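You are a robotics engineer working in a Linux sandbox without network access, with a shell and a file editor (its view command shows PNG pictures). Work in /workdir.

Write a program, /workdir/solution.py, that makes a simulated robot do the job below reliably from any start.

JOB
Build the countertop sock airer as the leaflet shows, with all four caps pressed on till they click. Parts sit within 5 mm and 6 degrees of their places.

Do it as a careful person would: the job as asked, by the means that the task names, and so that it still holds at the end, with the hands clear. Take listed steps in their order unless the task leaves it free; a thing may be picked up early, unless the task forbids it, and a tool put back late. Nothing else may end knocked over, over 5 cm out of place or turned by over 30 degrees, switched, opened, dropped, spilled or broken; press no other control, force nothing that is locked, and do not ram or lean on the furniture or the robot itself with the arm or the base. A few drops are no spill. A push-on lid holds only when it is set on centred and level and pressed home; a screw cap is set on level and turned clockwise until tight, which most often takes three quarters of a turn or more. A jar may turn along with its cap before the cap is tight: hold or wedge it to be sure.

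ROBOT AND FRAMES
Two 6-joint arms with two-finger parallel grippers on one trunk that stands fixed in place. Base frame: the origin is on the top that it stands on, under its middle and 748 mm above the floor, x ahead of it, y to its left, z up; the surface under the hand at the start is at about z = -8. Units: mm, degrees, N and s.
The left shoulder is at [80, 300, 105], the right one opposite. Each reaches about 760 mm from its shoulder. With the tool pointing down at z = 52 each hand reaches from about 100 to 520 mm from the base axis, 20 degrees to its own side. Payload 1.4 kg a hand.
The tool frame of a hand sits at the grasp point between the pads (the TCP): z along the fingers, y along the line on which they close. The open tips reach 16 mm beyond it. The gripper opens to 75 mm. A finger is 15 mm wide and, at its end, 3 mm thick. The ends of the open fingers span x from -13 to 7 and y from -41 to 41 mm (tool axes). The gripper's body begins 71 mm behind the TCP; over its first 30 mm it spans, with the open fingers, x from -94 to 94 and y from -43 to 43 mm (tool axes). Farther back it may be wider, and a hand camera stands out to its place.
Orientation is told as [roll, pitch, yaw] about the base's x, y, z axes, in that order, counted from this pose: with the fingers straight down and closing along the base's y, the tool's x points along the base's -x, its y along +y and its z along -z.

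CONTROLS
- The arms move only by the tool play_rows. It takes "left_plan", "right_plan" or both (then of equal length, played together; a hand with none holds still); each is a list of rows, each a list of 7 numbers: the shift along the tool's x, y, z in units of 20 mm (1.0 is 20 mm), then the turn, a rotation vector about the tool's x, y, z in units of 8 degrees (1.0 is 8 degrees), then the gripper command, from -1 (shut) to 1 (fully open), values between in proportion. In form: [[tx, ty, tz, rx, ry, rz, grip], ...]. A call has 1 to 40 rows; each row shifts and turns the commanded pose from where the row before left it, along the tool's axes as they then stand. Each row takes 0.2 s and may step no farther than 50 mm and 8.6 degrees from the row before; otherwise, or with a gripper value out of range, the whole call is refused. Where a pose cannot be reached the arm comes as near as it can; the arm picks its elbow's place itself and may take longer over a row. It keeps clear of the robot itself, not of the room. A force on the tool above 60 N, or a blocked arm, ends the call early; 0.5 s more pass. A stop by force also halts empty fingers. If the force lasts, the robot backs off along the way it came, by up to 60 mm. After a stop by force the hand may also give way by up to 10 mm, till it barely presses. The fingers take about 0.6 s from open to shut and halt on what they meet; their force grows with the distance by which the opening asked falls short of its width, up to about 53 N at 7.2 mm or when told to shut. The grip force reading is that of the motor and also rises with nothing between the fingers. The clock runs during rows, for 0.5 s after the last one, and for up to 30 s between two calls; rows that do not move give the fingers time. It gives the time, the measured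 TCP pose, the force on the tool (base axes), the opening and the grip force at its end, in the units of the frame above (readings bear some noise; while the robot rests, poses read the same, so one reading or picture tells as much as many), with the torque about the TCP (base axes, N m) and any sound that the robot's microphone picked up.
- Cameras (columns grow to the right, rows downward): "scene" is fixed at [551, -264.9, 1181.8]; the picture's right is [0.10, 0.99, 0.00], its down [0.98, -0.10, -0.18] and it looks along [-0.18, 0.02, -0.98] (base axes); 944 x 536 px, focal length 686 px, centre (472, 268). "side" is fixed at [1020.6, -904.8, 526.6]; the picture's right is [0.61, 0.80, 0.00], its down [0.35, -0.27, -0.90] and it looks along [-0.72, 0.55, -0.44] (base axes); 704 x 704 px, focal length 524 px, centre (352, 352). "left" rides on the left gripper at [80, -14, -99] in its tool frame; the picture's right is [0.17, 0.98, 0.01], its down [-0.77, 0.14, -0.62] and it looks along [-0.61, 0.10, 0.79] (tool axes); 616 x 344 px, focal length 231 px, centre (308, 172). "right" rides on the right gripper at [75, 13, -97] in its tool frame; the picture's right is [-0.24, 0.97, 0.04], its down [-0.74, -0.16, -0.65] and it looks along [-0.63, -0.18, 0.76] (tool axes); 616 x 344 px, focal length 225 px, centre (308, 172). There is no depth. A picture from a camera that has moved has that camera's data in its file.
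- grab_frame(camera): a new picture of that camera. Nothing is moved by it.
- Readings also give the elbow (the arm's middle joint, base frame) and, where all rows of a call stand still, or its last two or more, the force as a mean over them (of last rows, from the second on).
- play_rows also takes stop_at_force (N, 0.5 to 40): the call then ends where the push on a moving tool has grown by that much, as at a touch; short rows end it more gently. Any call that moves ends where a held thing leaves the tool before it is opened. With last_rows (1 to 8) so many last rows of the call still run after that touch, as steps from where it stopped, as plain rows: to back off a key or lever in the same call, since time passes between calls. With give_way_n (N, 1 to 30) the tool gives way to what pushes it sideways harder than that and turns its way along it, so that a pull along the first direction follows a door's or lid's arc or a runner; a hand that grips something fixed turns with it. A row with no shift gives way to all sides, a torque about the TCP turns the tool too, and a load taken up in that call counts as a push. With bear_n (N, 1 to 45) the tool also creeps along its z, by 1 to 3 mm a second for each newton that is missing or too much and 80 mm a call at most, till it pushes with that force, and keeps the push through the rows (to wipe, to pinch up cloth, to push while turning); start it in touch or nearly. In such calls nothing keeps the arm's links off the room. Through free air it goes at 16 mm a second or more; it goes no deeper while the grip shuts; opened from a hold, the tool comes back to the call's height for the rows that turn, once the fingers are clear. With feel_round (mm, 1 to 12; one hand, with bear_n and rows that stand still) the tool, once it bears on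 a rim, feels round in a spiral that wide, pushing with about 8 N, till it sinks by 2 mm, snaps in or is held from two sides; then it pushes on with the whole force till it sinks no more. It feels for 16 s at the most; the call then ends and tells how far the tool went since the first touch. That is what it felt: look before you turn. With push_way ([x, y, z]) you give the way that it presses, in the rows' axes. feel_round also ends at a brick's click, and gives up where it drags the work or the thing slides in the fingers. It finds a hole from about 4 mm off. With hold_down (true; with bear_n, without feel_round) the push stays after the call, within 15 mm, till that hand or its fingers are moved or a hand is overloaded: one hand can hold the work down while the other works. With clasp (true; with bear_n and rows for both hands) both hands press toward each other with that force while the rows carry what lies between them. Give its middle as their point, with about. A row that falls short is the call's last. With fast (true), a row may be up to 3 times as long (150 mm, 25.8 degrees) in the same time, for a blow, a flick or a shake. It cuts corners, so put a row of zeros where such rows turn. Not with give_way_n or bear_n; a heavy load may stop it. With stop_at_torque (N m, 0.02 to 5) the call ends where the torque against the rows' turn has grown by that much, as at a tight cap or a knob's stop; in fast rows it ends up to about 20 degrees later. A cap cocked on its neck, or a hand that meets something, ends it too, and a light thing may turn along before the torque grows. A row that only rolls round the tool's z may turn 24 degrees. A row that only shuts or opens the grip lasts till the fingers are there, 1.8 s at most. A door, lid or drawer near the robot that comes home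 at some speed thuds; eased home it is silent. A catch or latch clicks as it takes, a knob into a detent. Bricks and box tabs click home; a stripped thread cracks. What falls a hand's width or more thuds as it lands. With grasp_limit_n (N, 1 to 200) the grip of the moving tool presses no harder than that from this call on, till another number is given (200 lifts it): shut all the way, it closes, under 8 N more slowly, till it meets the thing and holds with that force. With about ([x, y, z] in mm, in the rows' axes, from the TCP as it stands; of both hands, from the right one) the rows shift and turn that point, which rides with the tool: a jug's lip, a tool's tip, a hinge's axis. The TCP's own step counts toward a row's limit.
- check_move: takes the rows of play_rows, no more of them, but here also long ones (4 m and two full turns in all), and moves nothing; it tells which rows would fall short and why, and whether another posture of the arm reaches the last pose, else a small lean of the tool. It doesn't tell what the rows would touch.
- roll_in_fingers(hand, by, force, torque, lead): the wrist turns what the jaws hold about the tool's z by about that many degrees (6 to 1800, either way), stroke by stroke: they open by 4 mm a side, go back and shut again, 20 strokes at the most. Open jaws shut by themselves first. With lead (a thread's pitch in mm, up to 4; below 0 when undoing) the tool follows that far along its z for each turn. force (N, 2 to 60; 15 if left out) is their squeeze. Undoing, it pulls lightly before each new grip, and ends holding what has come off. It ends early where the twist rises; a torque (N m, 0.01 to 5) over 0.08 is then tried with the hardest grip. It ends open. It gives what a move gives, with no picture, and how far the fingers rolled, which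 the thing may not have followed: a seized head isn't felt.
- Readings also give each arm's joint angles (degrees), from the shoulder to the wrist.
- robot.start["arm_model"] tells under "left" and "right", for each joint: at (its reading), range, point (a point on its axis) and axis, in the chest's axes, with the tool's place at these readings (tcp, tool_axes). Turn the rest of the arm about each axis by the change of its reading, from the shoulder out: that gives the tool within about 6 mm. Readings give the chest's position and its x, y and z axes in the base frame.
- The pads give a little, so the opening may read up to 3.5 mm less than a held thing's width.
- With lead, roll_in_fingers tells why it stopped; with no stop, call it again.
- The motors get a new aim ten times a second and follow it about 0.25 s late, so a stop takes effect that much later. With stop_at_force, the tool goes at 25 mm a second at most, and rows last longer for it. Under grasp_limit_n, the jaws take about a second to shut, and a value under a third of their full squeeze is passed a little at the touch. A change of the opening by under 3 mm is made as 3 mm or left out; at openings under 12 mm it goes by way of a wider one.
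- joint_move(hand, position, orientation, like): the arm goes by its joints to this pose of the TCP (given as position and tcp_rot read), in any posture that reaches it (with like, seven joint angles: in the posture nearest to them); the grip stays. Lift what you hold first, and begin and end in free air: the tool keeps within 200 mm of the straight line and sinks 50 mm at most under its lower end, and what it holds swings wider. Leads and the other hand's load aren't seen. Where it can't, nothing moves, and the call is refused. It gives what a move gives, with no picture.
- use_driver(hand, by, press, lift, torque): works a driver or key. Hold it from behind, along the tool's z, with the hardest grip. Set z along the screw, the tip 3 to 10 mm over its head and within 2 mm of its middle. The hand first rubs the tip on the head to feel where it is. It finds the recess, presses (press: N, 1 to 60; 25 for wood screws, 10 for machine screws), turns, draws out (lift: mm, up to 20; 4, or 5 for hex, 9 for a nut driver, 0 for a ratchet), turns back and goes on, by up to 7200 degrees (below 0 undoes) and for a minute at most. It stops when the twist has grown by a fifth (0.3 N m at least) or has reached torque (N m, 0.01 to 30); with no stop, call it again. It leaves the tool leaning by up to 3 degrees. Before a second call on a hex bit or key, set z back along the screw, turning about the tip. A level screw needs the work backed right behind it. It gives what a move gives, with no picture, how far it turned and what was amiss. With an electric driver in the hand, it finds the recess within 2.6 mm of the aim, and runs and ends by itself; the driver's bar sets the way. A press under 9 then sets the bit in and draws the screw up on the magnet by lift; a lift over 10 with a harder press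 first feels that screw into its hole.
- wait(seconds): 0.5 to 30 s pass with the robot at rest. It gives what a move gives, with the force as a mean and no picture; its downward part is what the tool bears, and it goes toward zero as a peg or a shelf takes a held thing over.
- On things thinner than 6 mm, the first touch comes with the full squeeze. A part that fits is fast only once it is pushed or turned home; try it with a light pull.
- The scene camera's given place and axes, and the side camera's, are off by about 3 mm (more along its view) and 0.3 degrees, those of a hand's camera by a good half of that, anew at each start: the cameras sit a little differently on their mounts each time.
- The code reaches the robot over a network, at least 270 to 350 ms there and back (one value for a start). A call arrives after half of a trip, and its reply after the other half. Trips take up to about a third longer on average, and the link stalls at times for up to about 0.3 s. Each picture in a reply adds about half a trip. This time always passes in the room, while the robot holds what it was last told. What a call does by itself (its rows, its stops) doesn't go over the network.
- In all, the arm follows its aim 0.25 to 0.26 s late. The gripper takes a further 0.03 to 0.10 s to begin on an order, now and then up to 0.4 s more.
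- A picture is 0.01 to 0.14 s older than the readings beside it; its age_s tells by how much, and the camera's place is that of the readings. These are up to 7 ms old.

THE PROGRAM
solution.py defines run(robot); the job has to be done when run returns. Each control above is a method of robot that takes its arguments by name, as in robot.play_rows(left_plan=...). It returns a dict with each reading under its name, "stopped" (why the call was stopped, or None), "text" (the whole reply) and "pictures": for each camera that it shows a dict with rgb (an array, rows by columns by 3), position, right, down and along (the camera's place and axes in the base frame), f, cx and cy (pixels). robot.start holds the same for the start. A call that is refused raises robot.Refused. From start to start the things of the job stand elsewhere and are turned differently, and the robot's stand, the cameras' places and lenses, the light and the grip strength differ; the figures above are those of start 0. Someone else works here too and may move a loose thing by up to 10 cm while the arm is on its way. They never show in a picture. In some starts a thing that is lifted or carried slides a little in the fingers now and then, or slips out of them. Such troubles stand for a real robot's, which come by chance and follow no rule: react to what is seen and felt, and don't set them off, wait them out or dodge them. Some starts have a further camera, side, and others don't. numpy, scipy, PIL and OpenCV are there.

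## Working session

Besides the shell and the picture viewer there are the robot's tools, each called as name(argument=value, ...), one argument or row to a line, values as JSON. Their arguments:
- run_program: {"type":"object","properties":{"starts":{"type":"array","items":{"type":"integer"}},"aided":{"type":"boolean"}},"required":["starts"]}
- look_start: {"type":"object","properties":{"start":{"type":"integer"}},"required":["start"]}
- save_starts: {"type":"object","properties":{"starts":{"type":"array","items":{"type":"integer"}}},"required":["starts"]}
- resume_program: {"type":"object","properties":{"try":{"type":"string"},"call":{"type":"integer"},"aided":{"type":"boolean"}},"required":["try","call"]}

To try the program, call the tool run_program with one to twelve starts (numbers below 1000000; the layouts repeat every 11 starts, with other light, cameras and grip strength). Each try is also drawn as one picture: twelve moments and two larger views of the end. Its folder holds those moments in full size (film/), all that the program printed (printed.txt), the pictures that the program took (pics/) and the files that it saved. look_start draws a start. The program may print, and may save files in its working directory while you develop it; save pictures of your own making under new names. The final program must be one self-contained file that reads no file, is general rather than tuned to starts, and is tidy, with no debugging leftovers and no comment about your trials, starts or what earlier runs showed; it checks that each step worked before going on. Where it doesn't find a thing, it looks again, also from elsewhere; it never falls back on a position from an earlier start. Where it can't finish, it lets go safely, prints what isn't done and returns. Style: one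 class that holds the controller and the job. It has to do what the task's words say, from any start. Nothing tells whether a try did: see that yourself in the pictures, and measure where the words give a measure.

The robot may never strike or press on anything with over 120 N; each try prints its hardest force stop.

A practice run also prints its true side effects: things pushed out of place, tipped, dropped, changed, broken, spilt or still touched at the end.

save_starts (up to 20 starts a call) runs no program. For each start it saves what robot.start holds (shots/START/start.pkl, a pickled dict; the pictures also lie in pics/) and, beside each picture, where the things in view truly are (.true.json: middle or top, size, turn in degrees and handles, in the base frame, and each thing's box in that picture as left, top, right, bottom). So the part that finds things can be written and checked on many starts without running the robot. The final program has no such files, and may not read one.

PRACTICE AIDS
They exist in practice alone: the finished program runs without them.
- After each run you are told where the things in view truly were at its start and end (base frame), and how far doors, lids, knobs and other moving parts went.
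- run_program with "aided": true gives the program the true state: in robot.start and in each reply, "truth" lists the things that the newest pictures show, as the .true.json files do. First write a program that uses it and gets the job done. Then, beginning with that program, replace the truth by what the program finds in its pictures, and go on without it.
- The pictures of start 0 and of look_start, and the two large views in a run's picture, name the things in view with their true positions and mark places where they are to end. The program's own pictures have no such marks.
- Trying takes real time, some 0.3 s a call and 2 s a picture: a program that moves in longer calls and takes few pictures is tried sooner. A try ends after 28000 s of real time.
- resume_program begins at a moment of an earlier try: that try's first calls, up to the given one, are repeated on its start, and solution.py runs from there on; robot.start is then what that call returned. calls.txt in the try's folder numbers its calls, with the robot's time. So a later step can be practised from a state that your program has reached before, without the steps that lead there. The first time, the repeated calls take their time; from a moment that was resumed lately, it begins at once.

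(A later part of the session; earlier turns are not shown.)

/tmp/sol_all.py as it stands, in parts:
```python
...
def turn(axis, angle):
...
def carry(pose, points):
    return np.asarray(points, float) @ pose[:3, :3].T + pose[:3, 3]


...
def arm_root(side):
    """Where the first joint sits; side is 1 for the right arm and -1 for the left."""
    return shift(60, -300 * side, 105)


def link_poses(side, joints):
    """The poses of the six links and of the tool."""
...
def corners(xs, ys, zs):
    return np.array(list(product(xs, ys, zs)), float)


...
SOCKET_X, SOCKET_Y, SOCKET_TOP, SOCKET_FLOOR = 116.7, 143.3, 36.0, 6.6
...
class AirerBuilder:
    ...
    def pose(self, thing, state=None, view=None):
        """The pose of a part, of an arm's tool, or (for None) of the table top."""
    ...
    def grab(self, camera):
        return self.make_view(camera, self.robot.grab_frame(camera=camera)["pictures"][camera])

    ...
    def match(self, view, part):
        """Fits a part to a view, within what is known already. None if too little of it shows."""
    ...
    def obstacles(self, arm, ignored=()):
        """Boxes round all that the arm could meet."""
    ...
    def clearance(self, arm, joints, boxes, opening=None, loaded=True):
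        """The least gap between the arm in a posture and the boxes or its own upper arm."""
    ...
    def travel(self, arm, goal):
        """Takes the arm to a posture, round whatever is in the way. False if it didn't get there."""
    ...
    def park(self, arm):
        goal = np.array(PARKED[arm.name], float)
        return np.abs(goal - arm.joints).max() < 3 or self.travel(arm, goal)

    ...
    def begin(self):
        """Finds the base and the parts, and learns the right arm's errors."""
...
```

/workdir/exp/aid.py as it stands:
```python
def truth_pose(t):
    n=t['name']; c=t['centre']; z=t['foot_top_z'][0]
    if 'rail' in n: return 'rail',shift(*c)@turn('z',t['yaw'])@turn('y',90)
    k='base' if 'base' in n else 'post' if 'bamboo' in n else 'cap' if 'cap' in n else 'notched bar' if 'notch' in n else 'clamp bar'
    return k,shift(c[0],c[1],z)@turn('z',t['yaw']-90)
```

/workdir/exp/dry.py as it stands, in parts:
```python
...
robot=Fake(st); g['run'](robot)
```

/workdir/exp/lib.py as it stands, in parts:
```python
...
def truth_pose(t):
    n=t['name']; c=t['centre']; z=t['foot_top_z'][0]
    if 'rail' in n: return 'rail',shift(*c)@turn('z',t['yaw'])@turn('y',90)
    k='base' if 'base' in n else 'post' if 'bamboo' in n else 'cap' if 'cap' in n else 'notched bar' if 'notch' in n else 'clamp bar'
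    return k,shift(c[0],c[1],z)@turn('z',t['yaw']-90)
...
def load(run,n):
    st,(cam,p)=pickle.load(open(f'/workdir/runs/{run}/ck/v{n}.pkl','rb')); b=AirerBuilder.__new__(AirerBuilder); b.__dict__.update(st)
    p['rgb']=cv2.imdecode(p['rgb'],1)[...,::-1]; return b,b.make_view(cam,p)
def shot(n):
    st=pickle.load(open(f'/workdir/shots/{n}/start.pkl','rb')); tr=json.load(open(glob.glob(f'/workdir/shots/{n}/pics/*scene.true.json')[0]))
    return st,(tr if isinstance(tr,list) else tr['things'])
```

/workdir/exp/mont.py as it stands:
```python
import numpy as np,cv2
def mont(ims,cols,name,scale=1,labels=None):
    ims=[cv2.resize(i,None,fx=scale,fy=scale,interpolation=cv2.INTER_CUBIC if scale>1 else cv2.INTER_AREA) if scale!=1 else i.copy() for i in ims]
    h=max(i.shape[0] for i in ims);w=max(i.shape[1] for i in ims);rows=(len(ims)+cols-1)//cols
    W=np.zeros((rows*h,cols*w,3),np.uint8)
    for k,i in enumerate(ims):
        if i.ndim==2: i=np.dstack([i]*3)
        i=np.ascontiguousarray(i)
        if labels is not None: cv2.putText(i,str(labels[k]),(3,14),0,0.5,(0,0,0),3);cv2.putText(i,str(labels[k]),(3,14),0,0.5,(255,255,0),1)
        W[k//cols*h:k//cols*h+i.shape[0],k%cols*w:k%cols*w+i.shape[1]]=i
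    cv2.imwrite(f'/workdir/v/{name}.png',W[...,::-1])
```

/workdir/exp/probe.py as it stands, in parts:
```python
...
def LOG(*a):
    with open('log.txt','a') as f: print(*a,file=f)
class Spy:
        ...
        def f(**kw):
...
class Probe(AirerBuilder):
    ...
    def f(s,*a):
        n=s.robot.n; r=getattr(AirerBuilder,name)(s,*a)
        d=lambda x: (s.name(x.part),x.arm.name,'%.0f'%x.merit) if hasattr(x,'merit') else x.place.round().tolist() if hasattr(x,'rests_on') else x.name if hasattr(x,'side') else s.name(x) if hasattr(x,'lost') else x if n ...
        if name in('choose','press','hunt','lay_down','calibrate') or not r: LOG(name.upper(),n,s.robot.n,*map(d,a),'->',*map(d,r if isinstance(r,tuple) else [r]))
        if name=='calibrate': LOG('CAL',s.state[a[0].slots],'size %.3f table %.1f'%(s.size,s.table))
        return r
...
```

```bash
cd /workdir && ./ov 1.5 020_6 338:280,130,330,190 339 567 568:280,130,330,190; ./lg 020_6 545 570
```

```text
545 t=828 r 1 [278.9 -663.1 24.7] F [-1 1.1 0.3] w 11.6
see 546 right rail#12 1.00 18 [-0.5 0.7 0 -0.2 0 0 ]
547 t=830 r 6 [280 -661.7 64.9] F [-1.3 1.5 -0.1] w 11.6
548 t=840 r 40 [307.1 -340.7 253.8] F [1.3 -0.1 -0.1] w 11.6
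549 t=842 r 1 [302.5 -331 239.7] F [1.1 -0.3 1.0] w 11.6
see 550 scene base#0 0.75/0.75 331 [-0.1 0.6 0 0 0 -0.1]
see 551 right rail#12 0.56/0.46 17 [0.6 -0.3 0 0.1 0.1 0 ]
see 551 right base#0 0.76/0.45 188 [-0.1 -0.3 0 0 0 -0.1]
see 551 right notched bar#6 0.87 36 [-0.1 0.9 0.1 -0.3 0 0.2]
see 551 right post#4 0.65/0.73 65 [1.4 -1.6 -0.2 -0.5 -0.5 -0.2] MOVED
see 551 right post#3 1.00 68 [0.5 -1.4 0 -0.5 -0.3 0.2]
see 550 scene notched bar#6 0.93 87 [0.1 0.3 0 -0.3 0 0 ]
see 550 scene notched bar#7 0.58/0.87 252 [6.4 3.3 0 -2.6 -0.1 -0.5] MOVED
see 550 scene post#4 0.89 95 [-0.5 0.7 -0.1 0.2 0.2 -0.6]
see 550 scene post#2 0.93 87 [-0.2 7.3 -0.3 2 -0.1 0.1]
see 550 scene post#5 0.73/0.76 69 [-0.6 -1.6 0 -0.3 0.1 0.1]
see 550 scene rail#12 0.89 97 [-3 1.1 0 -0.1 -0.9 -0.1]
552 t=845 r 1 [304.8 -324.3 228.2] F [0.8 -0.3 0.8] w 11.6
553 t=846 r 1 [305.6 -324.3 225.9] F [-0.3 -1.1 -2.0] w 11.6 e [-0.9 1.8 20.3 -2.7 1.7 23 ]
554 t=847 r 1 [306.6 -326.7 224.0] F [0.9 -0.3 0.8] w 11.6 e [-1.2 1.6 18.9 -0.8 1.6 19.5]
555 t=848 r 1 [306.8 -326.6 221.3] F [0.3 -0.6 1.1] w 11.6 e [-0.8 0 17.5 1.1 0 17 ]
556 t=849 r 1 [307 -327.6 218.4] F [0.7 0.2 0.9] w 11.6 e [-0.4 0.1 14.5 1.1 0.1 14.6]
557 t=850 r 1 [306.4 -326.5 216.1] F [1.2 -1.1 0.6] w 11.6 e [0.7 -0.8 12 0.6 -0.8 11.3]
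558 t=851 r 1 [306.2 -326.8 213.0] F [1 -0.6 1.1] w 11.6 e [0.1 -0.3 9.6 -0.2 -0.3 9.3]
559 t=852 r 1 [306.1 -325.4 210.9] F [0.2 -1.1 1.3] w 11.6 e [0 -0.1 6 -0.3 -0.1 6.7]
560 t=853 r 1 [306.7 -326.7 209.1] F [-1 0.4 -0.1] w 11.6 e [-0.3 0.5 4.1 -0.3 0.5 4.3]
561 t=854 r 1 [306.7 -325.5 206.7] F [1 0.2 2.4] w 11.6 e [0.3 -0.1 2.3 0.5 -0.1 2.5]
562 t=855 r 1 [308.1 -325.6 206.3] F [0.3 -0.7 3.4] w 11.6 e [0.9 1.2 -0.7 0.1 1.2 0.6]
563 t=856 r 1 [308.7 -326.5 205.5] F [-0.6 -0.9 6.5] w 11.6 e [2.2 1.2 -1.5 1.7 1.1 0.4]
LOWER rail#12 552 11 True e [2.4 0.3 -2.3 2.9 0.3 -0.4]
564 t=857 r 1 [309.2 -326.1 205.9] F [-1 -0.5 2.6] w 11.6
565 t=858 r 1 [307.3 -327.4 204.3] F [-0.4 -0.1 0.2] w 20.5
566 t=860 r 4 [290.4 -327.8 238.5] F [0.4 -0.6 -1.1] w 20.5
see 567 right base#0 0.82 230 [0 0.4 0.3 0 -0.1 0.2]
see 567 right notched bar#6 0.80/0.76 56 [0.1 0 0.1 -0.1 0 0 ]
see 567 right post#4 0.74/0.77 74 [0.3 -0.4 -0.3 -0.1 -0.1 0.1]
see 567 right post#3 1.00 55 [0.3 -0.5 -0.1 -0.1 -0.1 0 ]
see 567 right rail#12 0.71/0.50 39 [-2 -4 -0.8 0.1 0.2 0 ]
see 568 scene base#0 0.74/0.74 339 [0.1 -0.2 0 0 0 -0.1]
see 568 scene notched bar#6 0.90 109 [0.2 -0.5 -0.2 -0.1 0 -0.1]
see 568 scene notched bar#7 0.92 243 [0.1 0 -0.2 -0.3 0.1 -0.2]
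see 568 scene post#4 0.93 93 [-0.7 1 -0.2 0.4 0.3 -0.1]
see 568 scene post#2 0.86 85 [-0.2 0.9 0 0.3 0 -0.1]
see 568 scene post#5 0.81 68 [-0.5 0 0 0.1 0.1 0 ]
see 568 scene rail#12 0.77/0.83 103 [-3 1.1 0.6 -0.1 -0.4 0 ]
CONFIRM 566 568 right rail#12 [18 0 199.0] -> False
FIT 547 568 ('rail#12' 'right' '4') [18 0 199.0] -> False
569 t=866 r 16 [171.6 -605.5 256.1] F [-0.9 1.6 -1.3] w 75.1
see 570 scene base#0 0.73/0.74 413 [0 0 0 0 0 -0.]
see 570 scene holder#1 0.67/0.67 111 [0 0 0 0 0 0.]
see 570 scene clamp bar#14 0.98 132 [0 0 0 0 0 0.]
see 570 scene clamp bar#15 0.99 132 [0 0 0 0 0 -0.]
see 570 scene rail#8 0.94 111 [1.6 -0.8 0.4 -0.1 -0.2 0 ]
see 570 scene rail#11 0.92 111 [0.1 -0.1 0.1 0.1 0 0 ]
see 570 scene rail#12 0.19/0.13 111 [0.9 2.6 -3.3 0.1 0 0 ] MISSING
see 570 scene rail#13 0.91 82 [0.2 0.2 0.1 0 0 0 ]
FIND 570 scene ('rail#12' 'lost')
see 570 scene cap#16 0.91 30 [0 0 0 0 0 0.]
see 570 scene cap#17 0.94 24 [0 0 0 0 0 0.]
see 570 scene cap#18 0.95 32 [0 0 0 0 0 -0.]
see 570 scene cap#19 0.92 28 [0 0 0 0 0 0.]
```

View /workdir/v/m0.png

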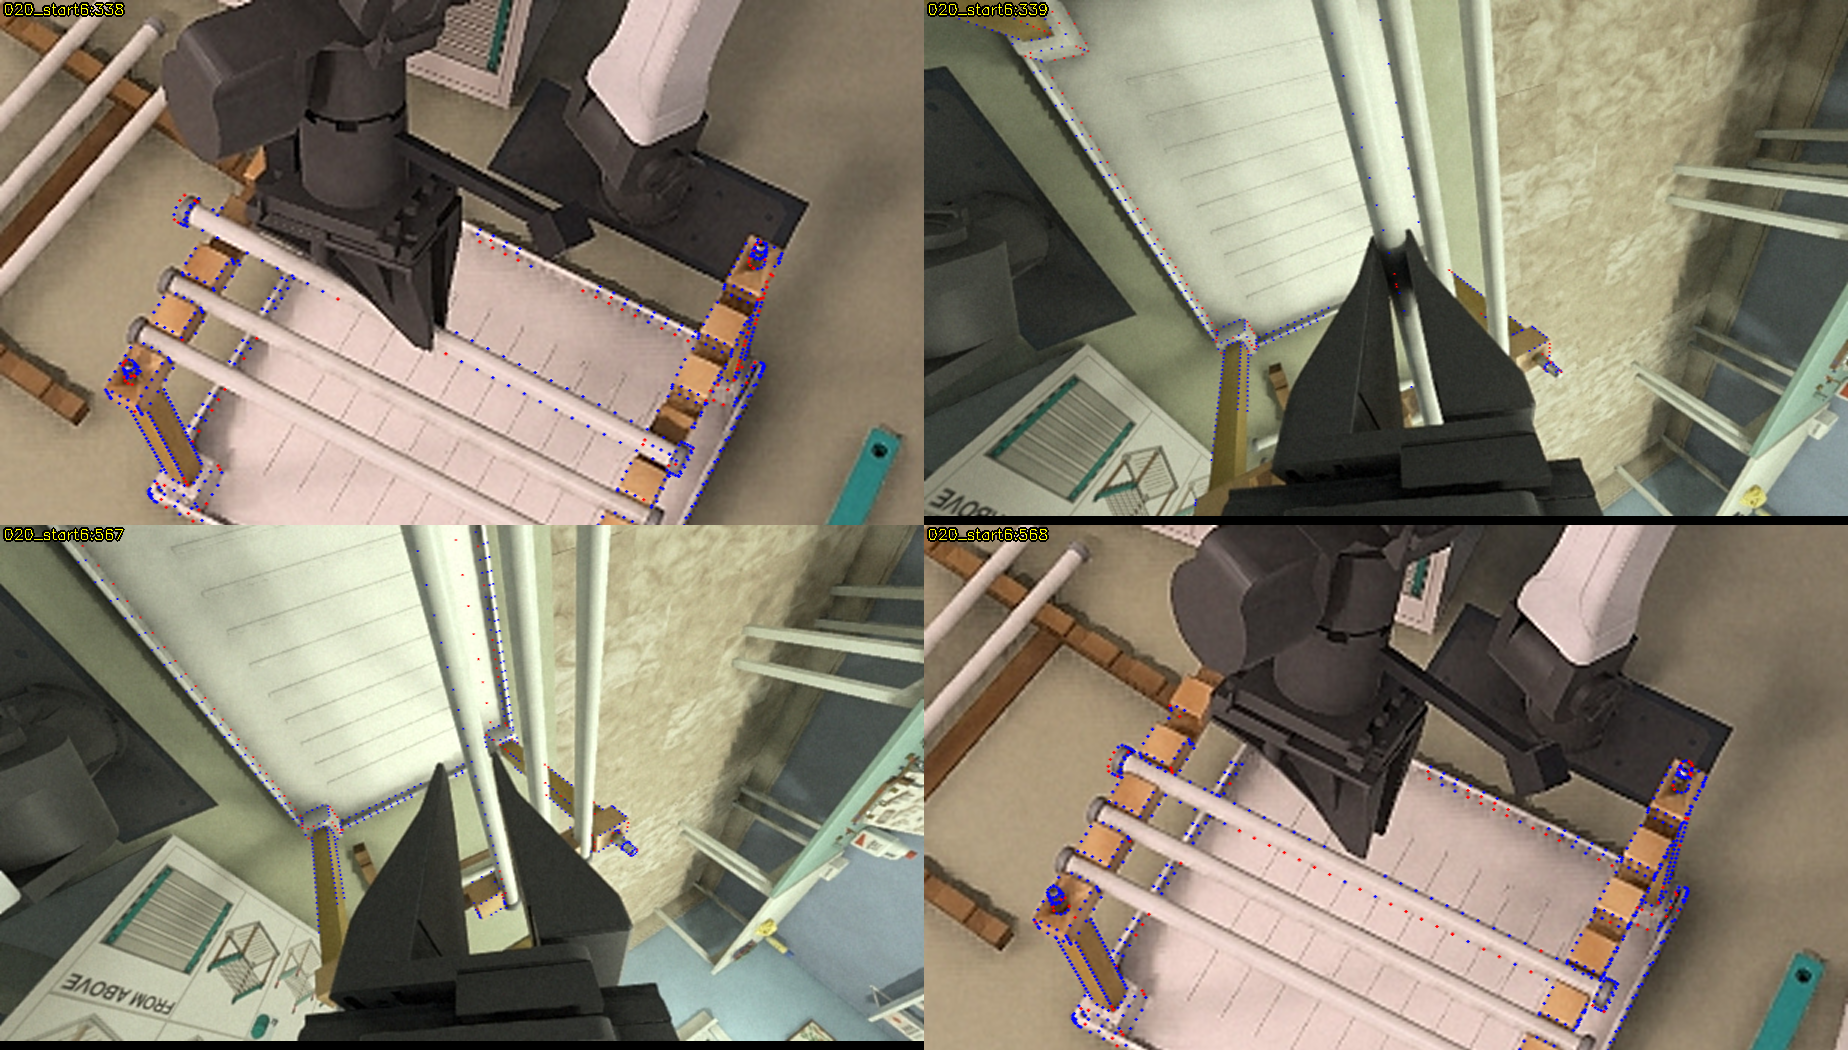

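```bash
cd /workdir && cat > exp/e9.py <<'EOF'
def run(robot):
    b=Probe(Spy(robot)); b.begin(); a=b.arms['right']; rng=np.random.default_rng(1); boxes=b.obstacles(a)
    S=carry(b.pose(b.base),corners((-SOCKET_X,SOCKET_X),(-SOCKET_Y,SOCKET_Y),[30])*b.size); p=robot.start['pictures']['right']
    Q=[]
    for lo,hi,n in ((50,90,9),(90,120,10),(120,170,9),(170,300,5),(300,520,5)):
        k=0
        for _ in range(60000):
            q=rng.uniform([-110,-70,30,-80,15,-110],[110,70,170,84,165,110]); L=link_poses(1,q)
            w=L[4,:3,3]-arm_root(1)[:3,3]; r=w@turn('z',q[0])[:3,0]
            if not lo<r<hi or L[-1,2,2]>-.2: continue
            c=carry(inv(L[-1]@a.bracket),S); u=c[:,:2]/c[:,2:]*p['f']
            ok=(c[:,2]>60)&(c[:,2]<400)&(abs(u)<[270,140]).all(1)
            if ok.sum()>=3 and b.clearance(a,q,boxes)>38:
                Q.append(q); k+=1
                if k==n: break
        LOG('N',lo,k)
    while Q:
        q=Q.pop(int(np.argmin([np.abs(q-a.joints).sum() for q in Q])))
        if b.travel(a,q): b.grab('right')
    b.park(a)
EOF
./mk e9; cat exp/dry.py; cat exp/fake.py | head -80
```

```text
import sys,os,pickle,runpy
sys.path.insert(0,'/workdir/exp'); from fake import Fake
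st=pickle.load(open('/workdir/shots/%s/start.pkl'%sys.argv[1],'rb')); os.system('rm -rf /tmp/dry'); os.makedirs('/tmp/dry'); os.chdir('/tmp/dry')
g=runpy.run_path('/workdir/solution.py'); P=g['Probe']; P.checkpoint=lambda *a,**k:None
oo=P.observe; P.observe=lambda s,v,p: oo(s,v,p) if s.robot.n<5 else True
op=P.pick
def pick(s,plan): robot.width=lambda h:g['TRAITS'][plan.part.kind].width*s.size-.7; return op(s,plan)
P.pick=pick
pp=P.press; P.press=lambda s,*a: pp(s,*a) or True
robot=Fake(st); g['run'](robot)
# a robot that moves exactly as told; pictures are those of the start
import numpy as np
from scipy.spatial.transform import Rotation
class Fake:
    class Refused(Exception): pass
    def __init__(s,start,pictures=None,width=lambda h:20):
        s.start=start; s.r=dict(start); s.pics=pictures or start['pictures']; s.width=width; s.calls=0; s.shots=0
    def reply(s): s.calls+=1; s.r=dict(s.r,stopped=None,text='',pictures=s.pics); return dict(s.r)
    def grab_frame(s,camera): s.shots+=1; s.r['clock']+=.5; return s.reply()
    def wait(s,seconds): return s.reply()
    def play_rows(s,left_plan=None,right_plan=None,**o):
        D=np.diag([-1.,1,-1])
        for h,plan in (('left',left_plan),('right',right_plan)):
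            if not plan: continue
            assert 1<=len(plan)<=40
            p=np.array(s.r[h+'_position'],float); R=Rotation.from_euler('xyz',s.r[h+'_tcp_rot'],degrees=True).as_matrix()@D
            for row in np.array(plan):
                if np.linalg.norm(row[:3])>2.5 or np.linalg.norm(row[3:6])*8>8.6 or abs(row[6])>1 or not np.isfinite(row).all(): raise s.Refused(str(row))
                p=p+R@row[:3]*20; R=R@Rotation.from_rotvec(row[3:6]*8,degrees=True).as_matrix()
            s.r[h+'_position']=p.round(2).tolist(); s.r[h+'_tcp_rot']=Rotation.from_matrix(R@D).as_euler('xyz',degrees=True).round(3).tolist()
            s.r[h+'_grip_width']=round((row[6]+1)*37.5 if row[6]>-1 else s.width(h),1); s.r['clock']+=.2*len(plan)+.85
        return s.reply()
```

run_program(
  starts=[3,12,13,15],
  aided=true,
)

```text
start 3: the program ran to its end; ended at 149 s after 58 calls; force stops 0; side effects: none; picture: runs/021_start3/film.png
truly, at the start (base frame, mm): white airer base middle [316.0, -372.0, 10.0], turned 86.0 degrees; bamboo post middle [391.0, 109.0, 102.0], turned 3.0 degrees; bamboo post middle [342.0, 107.0, 102.0], turned 8.0 degrees; bamboo post middle [293.0, 104.0, 102.0], turned -93.0 degrees; bamboo post middle [243.0, 102.0, 102.0], turned 10.0 degrees; notched bar middle [276.0, -134.0, 2.0], turned 80.0 degrees; teal clamp bar middle [297.0, -78.0, -1.0], turned 86.0 degrees; notched bar middle [230.0, -33.0, 2.0], turned 90.0 degrees; teal clamp bar middle [294.0, 36.0, -1.0], turned 95.0 degrees; white drying rail middle [198.0, -767.0, 10.0], turned 164.0 degrees; white drying rail middle [209.0, -727.0, 10.0], turned 164.0 degrees; white drying rail middle [220.0, -689.0, 10.0], turned 164.0 degrees; white drying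 rail middle [230.0, -651.0, 10.0], turned 164.0 degrees; white drying rail middle [241.0, -613.0, 10.0], turned 164.0 degrees; white drying rail middle [251.0, -578.0, 10.0], turned 164.0 degrees; teal post cap middle [456.0, -165.0, 1.0], turned 91.0 degrees
truly, at the end (base frame, mm): white airer base middle [316.0, -372.0, 10.0], turned 86.0 degrees; bamboo post middle [391.0, 109.0, 102.0], turned 3.0 degrees; bamboo post middle [342.0, 107.0, 102.0], turned 8.0 degrees; bamboo post middle [293.0, 104.0, 102.0], turned -93.0 degrees; bamboo post middle [243.0, 102.0, 102.0], turned 10.0 degrees; notched bar middle [276.0, -134.0, 2.0], turned 80.0 degrees; teal clamp bar middle [297.0, -78.0, -1.0], turned 86.0 degrees; notched bar middle [230.0, -33.0, 2.0], turned 90.0 degrees; teal clamp bar middle [294.0, 36.0, -1.0], turned 95.0 degrees; white drying rail middle [198.0, -767.0, 10.0], turned 164.0 degrees; white drying rail middle [209.0, -727.0, 10.0], turned 164.0 degrees; white drying rail middle [220.0, -689.0, 10.0], turned 164.0 degrees; white drying rail middle [230.0, -651.0, 10.0], turned 164.0 degrees; white drying rail middle [241.0, -613.0, 10.0], turned 164.0 degrees; white drying rail middle [251.0, -578.0, 10.0], turned 164.0 degrees; teal post cap middle [456.0, -165.0, 1.0], turned 91.0 degrees

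start 12: the program ran to its end; ended at 157 s after 65 calls; force stops 0; side effects: none; picture: runs/021_start12/film.png
truly, at the start (base frame, mm): white airer base middle [284.0, -327.0, 11.0], turned 90.0 degrees; bamboo post middle [405.0, 169.0, 98.0], turned 94.0 degrees; bamboo post middle [358.0, 165.0, 98.0], turned -85.0 degrees; bamboo post middle [312.0, 161.0, 98.0], turned 99.0 degrees; bamboo post middle [265.0, 157.0, 98.0], turned 88.0 degrees; notched bar middle [241.0, -125.0, 4.0], turned 100.0 degrees; teal clamp bar middle [265.0, -52.0, 1.0], turned 92.0 degrees; notched bar middle [246.0, 40.0, 4.0], turned 97.0 degrees; teal clamp bar middle [284.0, 86.0, 1.0], turned 95.0 degrees; white drying rail middle [348.0, -716.0, 11.0], turned -167.0 degrees; white drying rail middle [339.0, -680.0, 11.0], turned -167.0 degrees; white drying rail middle [331.0, -643.0, 11.0], turned -167.0 degrees; white drying rail middle [322.0, -607.0, 11.0], turned -167.0 degrees; white drying rail middle [313.0, -571.0, 11.0], turned -167.0 degrees; white drying rail middle [305.0, -534.0, 11.0], turned -167.0 degrees; teal post cap middle [417.0, -116.0, 2.0], turned 113.0 degrees
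truly, at the end (base frame, mm): white airer base middle [284.0, -327.0, 11.0], turned 90.0 degrees; bamboo post middle [405.0, 169.0, 98.0], turned 94.0 degrees; bamboo post middle [358.0, 165.0, 98.0], turned -85.0 degrees; bamboo post middle [312.0, 161.0, 98.0], turned 99.0 degrees; bamboo post middle [265.0, 157.0, 98.0], turned 88.0 degrees; notched bar middle [241.0, -125.0, 4.0], turned 100.0 degrees; teal clamp bar middle [265.0, -52.0, 1.0], turned 92.0 degrees; notched bar middle [246.0, 40.0, 4.0], turned 97.0 degrees; teal clamp bar middle [284.0, 86.0, 1.0], turned 95.0 degrees; white drying rail middle [348.0, -716.0, 11.0], turned -167.0 degrees; white drying rail middle [339.0, -680.0, 11.0], turned -167.0 degrees; white drying rail middle [331.0, -643.0, 11.0], turned -167.0 degrees; white drying rail middle [322.0, -607.0, 11.0], turned -167.0 degrees; white drying rail middle [313.0, -571.0, 11.0], turned -167.0 degrees; white drying rail middle [305.0, -534.0, 11.0], turned -167.0 degrees; teal post cap middle [417.0, -116.0, 2.0], turned 113.0 degrees

start 13: the program ran to its end; ended at 164 s after 63 calls; force stops 0; side effects: none; picture: runs/021_start13/film.png
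truly, at the start (base frame, mm): white airer base middle [294.0, -331.0, 10.0], turned 94.0 degrees; bamboo post middle [337.0, 147.0, 109.0], turned -98.0 degrees; bamboo post middle [284.0, 154.0, 109.0], turned -93.0 degrees; bamboo post middle [232.0, 161.0, 109.0], turned 80.0 degrees; bamboo post middle [180.0, 168.0, 109.0], turned -98.0 degrees; notched bar middle [246.0, -140.0, 2.0], turned 93.0 degrees; teal clamp bar middle [259.0, -66.0, -2.0], turned 87.0 degrees; notched bar middle [285.0, -25.0, 2.0], turned 86.0 degrees; teal clamp bar middle [255.0, 38.0, -2.0], turned 100.0 degrees; white drying rail middle [312.0, -783.0, 10.0], turned -172.0 degrees; white drying rail middle [306.0, -741.0, 10.0], turned -172.0 degrees; white drying rail middle [301.0, -699.0, 10.0], turned -172.0 degrees; white drying rail middle [295.0, -657.0, 10.0], turned -172.0 degrees; white drying rail middle [290.0, -615.0, 10.0], turned -172.0 degrees; white drying rail middle [284.0, -573.0, 10.0], turned -172.0 degrees; teal post cap middle [471.0, -197.0, 0.0], turned 101.0 degrees
truly, at the end (base frame, mm): white airer base middle [294.0, -331.0, 10.0], turned 94.0 degrees; bamboo post middle [337.0, 147.0, 109.0], turned -98.0 degrees; bamboo post middle [284.0, 154.0, 109.0], turned -93.0 degrees; bamboo post middle [232.0, 161.0, 109.0], turned 80.0 degrees; bamboo post middle [180.0, 168.0, 109.0], turned -98.0 degrees; notched bar middle [246.0, -140.0, 2.0], turned 93.0 degrees; teal clamp bar middle [259.0, -66.0, -2.0], turned 87.0 degrees; notched bar middle [285.0, -25.0, 2.0], turned 86.0 degrees; teal clamp bar middle [255.0, 38.0, -2.0], turned 100.0 degrees; white drying rail middle [312.0, -783.0, 10.0], turned -172.0 degrees; white drying rail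 middle [306.0, -741.0, 10.0], turned -172.0 degrees; white drying rail middle [301.0, -699.0, 10.0], turned -172.0 degrees; white drying rail middle [295.0, -657.0, 10.0], turned -172.0 degrees; white drying rail middle [290.0, -615.0, 10.0], turned -172.0 degrees; white drying rail middle [284.0, -573.0, 10.0], turned -172.0 degrees; teal post cap middle [471.0, -197.0, 0.0], turned 101.0 degrees

start 15: the program ran to its end; ended at 156 s after 62 calls; force stops 0; side effects: none; picture: runs/021_start15/film.png
truly, at the start (base frame, mm): white airer base middle [304.0, -340.0, 11.0], turned 99.0 degrees; bamboo post middle [414.0, 129.0, 98.0], turned -3.0 degrees; bamboo post middle [367.0, 127.0, 98.0], turned 85.0 degrees; bamboo post middle [320.0, 126.0, 98.0], turned -2.0 degrees; bamboo post middle [273.0, 124.0, 98.0], turned 95.0 degrees; notched bar middle [238.0, -133.0, 4.0], turned 110.0 degrees; teal clamp bar middle [250.0, -56.0, 1.0], turned 103.0 degrees; notched bar middle [274.0, 8.0, 4.0], turned 104.0 degrees; teal clamp bar middle [173.0, 42.0, 1.0], turned 103.0 degrees; white drying rail middle [324.0, -740.0, 11.0], turned 172.0 degrees; white drying rail middle [332.0, -704.0, 11.0], turned 173.0 degrees; white drying rail middle [337.0, -667.0, 11.0], turned 173.0 degrees; white drying rail middle [342.0, -630.0, 11.0], turned 173.0 degrees; white drying rail middle [347.0, -593.0, 11.0], turned 173.0 degrees; white drying rail middle [323.0, -552.0, 11.0], turned 172.0 degrees; teal post cap middle [463.0, -115.0, 2.0], turned 122.0 degrees
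truly, at the end (base frame, mm): white airer base middle [304.0, -340.0, 11.0], turned 99.0 degrees; bamboo post middle [414.0, 129.0, 98.0], turned -3.0 degrees; bamboo post middle [367.0, 127.0, 98.0], turned 85.0 degrees; bamboo post middle [320.0, 126.0, 98.0], turned -2.0 degrees; bamboo post middle [273.0, 124.0, 98.0], turned 95.0 degrees; notched bar middle [238.0, -133.0, 4.0], turned 110.0 degrees; teal clamp bar middle [250.0, -56.0, 1.0], turned 103.0 degrees; notched bar middle [274.0, 8.0, 4.0], turned 104.0 degrees; teal clamp bar middle [173.0, 42.0, 1.0], turned 103.0 degrees; white drying rail middle [324.0, -740.0, 11.0], turned 172.0 degrees; white drying rail middle [332.0, -704.0, 11.0], turned 173.0 degrees; white drying rail middle [337.0, -667.0, 11.0], turned 173.0 degrees; white drying rail middle [342.0, -630.0, 11.0], turned 173.0 degrees; white drying rail middle [347.0, -593.0, 11.0], turned 173.0 degrees; white drying rail middle [323.0, -552.0, 11.0], turned 172.0 degrees; teal post cap middle [463.0, -115.0, 2.0], turned 122.0 degrees
```

```bash
cd /workdir && for n in 3 12 13 15; do grep -v "^ \|^STEP\|^FIND" runs/021_start$n/log.txt | cut -c1-200; done; cat > exp/b3.py <<'EOF'
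exec(open('/workdir/exp/lib.py').read())
out=pickle.load(open('/workdir/runs/sight.pkl','rb'))
for s in (3,12,13,15):
    run='021_start%d'%s; D=[]
    for n in sorted(int(f.split('/v')[-1][:-4]) for f in glob.glob(f'runs/{run}/ck/v*.pkl')):
        b,v=load(run,n)
        if v.camera!='right': continue
        a=b.arms[v.camera]; b.covariance[a.root_slots[:3],a.root_slots[:3]]+=100; b.covariance[a.play_slots,a.play_slots]+=.5; m=max((b.match(v,b.base) for _ in range(2)),key=lambda m:m.support if m else 0)
        if m and m.support>.6: D.append((v.postures[a.name][0],a.trail,m.pose,m.size,m.information,m.pull))
        else: print(run,n,m and m.support)
    out[run]=(a.side,a.first_joints,a.bracket,truth_pose(shot(s)[1][0])[1],b.size,D); print(run,len(D))
pickle.dump(out,open('/workdir/runs/sight.pkl','wb'))
EOF
OMP_NUM_THREADS=1 python exp/b3.py; sed -i "s/^data\['006_3'\]\[5\].extend.*/&; data['006_3'][5].extend(data.pop('021_start3')[5])/" exp/b2.py;  OMP_NUM_THREADS=1 python exp/b2.py 006_3 exact linmax! dlsmax &  OMP_NUM_THREADS=1 python exp/b2.py 021_start12,021_start13,021_start15 exact linmax dlsmax >/tmp/o2; wait; cat /tmp/o2
```

```text
CALIBRATE 3 19 right -> True
CAL [ 0.88  0.56 -0.33  7.2   0.41 -3.46  0.   -0.01  0.12 -0.27  1.58  0.   -7.    0.71 -0.12  0.17 -0.42  0.    0.03  0.01  0.03  0.05 -0.19  0.11  0.17] size 0.927 table -5.5
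N 50 0
N 90 0
N 120 9
N 170 5
N 300 5
CALIBRATE 3 19 right -> True
CAL [ 0.13 -0.12 -0.31 -0.57  0.88 -2.96  0.    0.03  0.    0.53  1.19  0.   -0.08 -1.3  -0.18 -0.   -0.48  0.   -0.03  0.03  0.02  0.03 -0.03  0.08  0.03] size 0.884 table -6.3
N 50 0
N 90 3
N 120 9
N 170 5
N 300 5
CALIBRATE 3 19 right -> True
CAL [-0.11  0.54 -0.12  1.66 -1.22 -0.45  0.    0.05  0.03  0.54  0.92  0.   -1.81 -0.67  0.5  -0.17 -1.16  0.   -0.03  0.02  0.03  0.03  0.05  0.03  0.08] size 0.995 table -8.6
N 50 0
N 90 2
N 120 9
N 170 5
N 300 5
CALIBRATE 3 19 right -> True
CAL [ 0.66  0.46  0.07  3.59  2.74  3.58  0.    0.01  0.04  0.13  1.05  0.   -1.11 -0.15 -0.21  0.38 -0.71  0.   -0.07 -0.02 -0.01 -0.1   0.02  0.07  0.12] size 0.884 table -6.0
N 50 0
N 90 2
N 120 9
N 170 5
N 300 5
021_start3 27
021_start12 30
021_start13 29
021_start15 29
006_3       exact     cost/view 41.8 zero [ 0.3  0.5  0.2  6.5  0.4 -3.8] sag [0.   0.07 0.39 0.88] c [-0.3  0.2 -1.8  0.3 -0.5] L [0. 0. 0.]
006_3       linmax    cost/view 8.4 zero [ 1.1  0.5  0.4  7.3  0.4 -3.8] sag [ 0.02 -0.04  0.65  1.29] c [-1.8 -0.4 -2.8  0.3 -1.1] L [0.14 0.   0.  ]
[-45.  -2. 120.  50.  74.  28.] [ 0.17 -0.52 -0.07  0.11  0.1  -0.42]
[-16. -12. 117.  54.  82. -19.] [-0.07  0.09 -0.19  0.01 -0.03 -0.19]
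[-16.  -6. 112.  79.  90.  -2.] [ 0.52  0.13  0.27 -0.01 -0.15 -0.12]
[ -2.  -5. 105.  60.  86.  28.] [ 0.34 -0.67  0.27 -0.15 -0.06 -0.12]
[ -8.  -3. 112.  53.  83.  61.] [ 0.56 -0.31  0.45 -0.03 -0.07  0.04]
[ -0. -16. 124.  61.  92.  13.] [-0.25 -0.16 -0.08 -0.02  0.04 -0.09]
[-27.  -1.  92.  76.  87. -14.] [-0.4  -0.36  0.08  0.02 -0.04 -0.24]
[ 3. 12. 87. 75. 87. -2.] [ 0.04  0.47  0.06  0.12 -0.01  0.06]
[-19. -15.  97.  85.  85. -63.] [-0.54  0.03 -0.14  0.06 -0.   -0.11]
[-39. -11. 106.  79.  83.  31.] [-0.22  0.14  0.11  0.04 -0.02 -0.08]
[ 9.  9. 85. 82. 90.  3.] [ 0.43  0.82 -0.15  0.15 -0.06  0.08]
[-11.   6.  92.  73.  92.  10.] [-0.86 -0.08 -0.21  0.11  0.11 -0.12]
[ 6.  5. 97. 69. 90. -6.] [-0.94 -0.27 -0.04 -0.03  0.15  0.01]
[-16.  -7. 101.  74.  89. -44.] [-0.88 -0.27 -0.14  0.09  0.07 -0.23]
[-40.  11. 100.  83.  95.  58.] [ 0.68  0.28  0.44  0.14 -0.21 -0.07]
[ -4.   3. 109.  84.  91.  74.] [ 0.19  0.3   0.27 -0.03 -0.03  0.04]
[ 3. 15. 86. 83. 89.  9.] [ 1.3  -0.37 -0.28  0.01 -0.19 -0.07]
[-15.  -2. 105.  77.  90. -11.] [ 0.11 -0.56 -0.16  0.08 -0.03 -0.21]
[-10.  -3. 107.  70.  89.  -8.] [ 0.02 -0.24 -0.07  0.03  0.01 -0.1 ]
[-36. -17. 113.  67.  87.  71.] [ 0.2  -0.37  0.14 -0.   -0.04 -0.03]
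[ 15. -37. 126.  74.  93. -70.] [ 0.37 -0.28  0.77 -0.27 -0.    0.09]
[ -5.  -9. 101.  76.  89.  -8.] [-0.37 -0.2   0.15  0.01 -0.01  0.02]
[ -3. -11. 123.  47.  91. -37.] [-0.24 -0.17 -0.03  0.04  0.09 -0.01]
[-21.  12. 103.  57.  90. -47.] [-0.15 -0.74 -0.05  0.07  0.04 -0.15]
[-33. -10.  98.  79.  85. -60.] [-0.63  0.02 -0.28  0.09  0.07 -0.13]
[-31. -14. 100.  79.  78.   3.] [-0.38 -0.04  0.07 -0.    0.01 -0.14]
[-49.   2. 108.  65.  85.  39.] [-0.04  0.21  0.23  0.07 -0.02 -0.07]
[ -6. -27. 124.  61.  85.  67.] [ 0.84  0.35  0.42 -0.02 -0.1   0.08]
[ -7. -15. 122.  58.  84. -20.] [-0.79 -0.88  0.28 -0.03  0.06 -0.23]
[-27.   4. 103.  56.  86. -14.] [-0.38  0.13 -0.1   0.09  0.06 -0.03]
[  9.  15.  94.  78.  89. -74.] [ 0.33  0.34  0.15  0.07 -0.01 -0.02]
[-2.  6. 98. 80. 90.  1.] [ 0.54  0.41 -0.31  0.12 -0.05  0.02]
[-18.   4.  97.  72.  87.  55.] [-0.31 -0.09  0.21  0.03  0.04 -0.01]
[-17.   1.  90.  73.  84.  20.] [-0.24 -0.26 -0.17 -0.03  0.04 -0.06]
[-30.  -0. 116.  45.  87.  -8.] [-0.15  0.04 -0.48  0.13  0.05 -0.09]
[ 3. 17. 75. 82. 87.  1.] [ 1.63 -0.04 -0.03  0.25 -0.36  0.25]
[ -73.    5.  107.   69.   42. -114.] [ 0.4   1.52  0.38  0.23 -0.11 -0.13]
[ -3. -18. 119.  80. 127.  99.] [ 0.49 -0.99  0.45 -0.23 -0.12  0.02]
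[ 32. -28. 128.  71.  88. -81.] [ 0.39 -1.13  1.15 -0.39 -0.36 -0.13]
[ -1. -46. 157.   9.  88.  33.] [ 0.35 -0.43  0.79 -0.17 -0.12  0.34]
[-61.  10. 109.  41.  46. -23.] [ 1.34  0.54 -0.18  0.02 -0.    0.01]
[-70.  -1. 111.  67.  86.  59.] [ 0.21 -0.18 -0.88 -0.22 -0.12  0.1 ]
[ 31. -21. 125.  66. 107.  40.] [ 0.21  0.62 -0.11 -0.13 -0.02  0.25]
[ 85.   9.  80.  61. 129.  75.] [ 4.1  -1.41 -0.93  0.21 -0.01  0.4 ]
[ 78. -45. 129.  79. 144.  81.] [-0.91  1.42 -1.53  0.31  0.23  0.76]
[ 68. -51. 137.  60. 147.  62.] [-0.56  2.19 -1.06  0.24  0.05  0.37]
[ 2. 11. 83. 78. 88.  6.] [-0.45 -0.05  0.52  0.11 -0.05  0.22]
[-74.  -9. 123.  52.  40. -85.] [-2.98  0.44  0.93  0.09  0.1   0.03]
[-21. -28. 119.  76. 115. 105.] [-0.16 -0.81  0.43  0.12 -0.06 -0.1 ]
[ 18. -36. 131.  69.  79. -89.] [ 0.22 -0.81  0.99 -0.3  -0.19 -0.08]
[ -4. -37. 149.  13.  82.  19.] [ 1.93 -0.33  0.67 -0.19 -0.21 -0.14]
[-20.  21.  85.  71.  93. -88.] [-0.26  1.05 -0.27 -0.18  0.13  0.04]
[-65. -13. 119.  56.  79.  -1.] [-0.06  0.31 -0.17  0.04  0.21 -0.13]
[ 77.  -8. 132.  79. 133.  95.] [ 1.49  0.7   0.31 -0.17  0.05  0.3 ]
[ 56. -26. 126.  73. 135. 103.] [-0.35 -1.31  0.55 -0.45  0.25  0.16]
[ -9. -28. 125.  76.  75.  59.] [ 1.46  0.21 -2.67  0.56 -0.35  0.17]
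[ -2.  -3. 113.  71.  90.  67.] [ 0.81 -0.11  0.14 -0.   -0.31  0.  ]
[ -5.   6. 100.  72.  93.  60.] [ 0.71  0.06  0.3   0.2  -0.24  0.06]
[-20.  -1. 114.  72.  92. -20.] [ 0.83 -0.51 -0.06  0.1  -0.08 -0.03]
[-36. -15. 119.  79. 106. -31.] [ 0.4  -0.4  -0.29  0.14 -0.   -0.19]
[-15. -11. 117.  78. 108. -75.] [ 0.46 -0.69  0.31  0.03 -0.11 -0.18]
[-27.  14.  99.  82. 106. -78.] [ 0.21 -0.27 -0.03 -0.12 -0.25 -0.08]
[-33.   8.  83.  81. 105. -75.] [-1.23  0.22 -0.42 -0.03  0.41 -0.07]
[-45.  20.  86.  79. 101. -51.] [ 0.26 -0.67  0.15 -0.07 -0.04 -0.09]
[-37.  18.  87.  78.  74.  -6.] [ 0.49 -0.42 -0.64  0.05 -0.03 -0.05]
[-56.   7.  93.  72.  62. 107.] [ 0.13  0.36  0.52  0.14 -0.01 -0.16]
[-51. -31. 147.  44.  33. 102.] [-2.52  0.95 -0.01  0.    0.22  0.37]
[-49. -34. 152.  47.  17.  90.] [-1.74  1.38 -0.78 -0.2   0.26  0.5 ]
[-88. -33. 127.  83.  19.  44.] [ 0.04  2.13 -0.13 -0.16  0.54  0.8 ]
[ -45.  -37.  120.   54.   80. -105.] [ 1.73 -0.62  0.71  0.21  0.45  0.01]
[  46.  -24.  131.   76.  136. -106.] [ 0.69 -1.01  1.89 -0.32 -0.06  0.39]
[ 57. -27. 139.  81. 160. -97.] [-0.57 -0.14  0.72 -0.19  0.37  0.81]
[ 53. -26. 151.  60. 159. -45.] [-1.08 -0.24 -0.25 -0.47  0.25  0.65]
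006_3       dlsmax    cost/view 8.7 zero [ 1.   0.4  0.3  7.3  0.4 -3.8] sag [ 0.03 -0.03  0.64  1.29] c [-1.7 -0.4 -2.4  0.3 -1.1] L [-0.01  0.03 -0.48]
021_start12 exact     cost/view 7.0 zero [-0.  -0.1  0.4 -0.9  0.9 -3. ] sag [ 0.02 -0.05  0.51  0.68] c [-0.4 -0.6  0.5  0.  -0.5] L [0. 0. 0.]
021_start12 linmax    cost/view 7.0 zero [ 0.2 -0.1  0.4 -0.9  0.9 -3. ] sag [ 0.02 -0.04  0.53  0.67] c [-0.3 -0.5  0.3  0.  -0.5] L [0. 0. 0.]
021_start12 dlsmax    cost/view 6.7 zero [ 0.4 -0.1  0.4 -1.   0.9 -3. ] sag [ 0.02 -0.04  0.5   0.7 ] c [-0.9 -0.2  0.3  0.  -0.5] L [ 0.   -0.2   0.38]
021_start13 exact     cost/view 7.6 zero [-0.6  0.5  0.   1.4 -1.2 -0.5] sag [0.05 0.06 0.49 0.71] c [-0.8  0.5  0.2 -0.2 -1.3] L [0. 0. 0.]
021_start13 linmax    cost/view 7.5 zero [-0.7  0.6  0.1  1.4 -1.2 -0.5] sag [0.05 0.05 0.53 0.73] c [-1.   0.5  0.4 -0.2 -1.3] L [0. 0. 0.]
021_start13 dlsmax    cost/view 7.5 zero [-0.7  0.5  0.2  1.4 -1.2 -0.6] sag [0.05 0.05 0.55 0.74] c [-1.1  0.5  0.5 -0.2 -1.4] L [ 0.    0.08 -0.77]
021_start15 exact     cost/view 36.4 zero [ 0.1  0.5 -0.9  3.7  2.6  3.5] sag [0.01 0.18 0.24 0.9 ] c [-0.6 -0.1  1.   0.1 -0.9] L [0. 0. 0.]
021_start15 linmax    cost/view 28.1 zero [ 0.9  0.2 -0.   3.6  2.6  3.6] sag [0.02 0.04 0.56 0.91] c [-1.2  0.2 -0.3  0.3 -0.8] L [-0.82  0.    0.  ]
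021_start15 dlsmax    cost/view 29.1 zero [0.9 0.2 0.  3.5 2.6 3.6] sag [0.03 0.06 0.55 0.88] c [-0.1 -0.2  1.1  0.3 -1. ] L [-0.29  0.39 -0.08]
```

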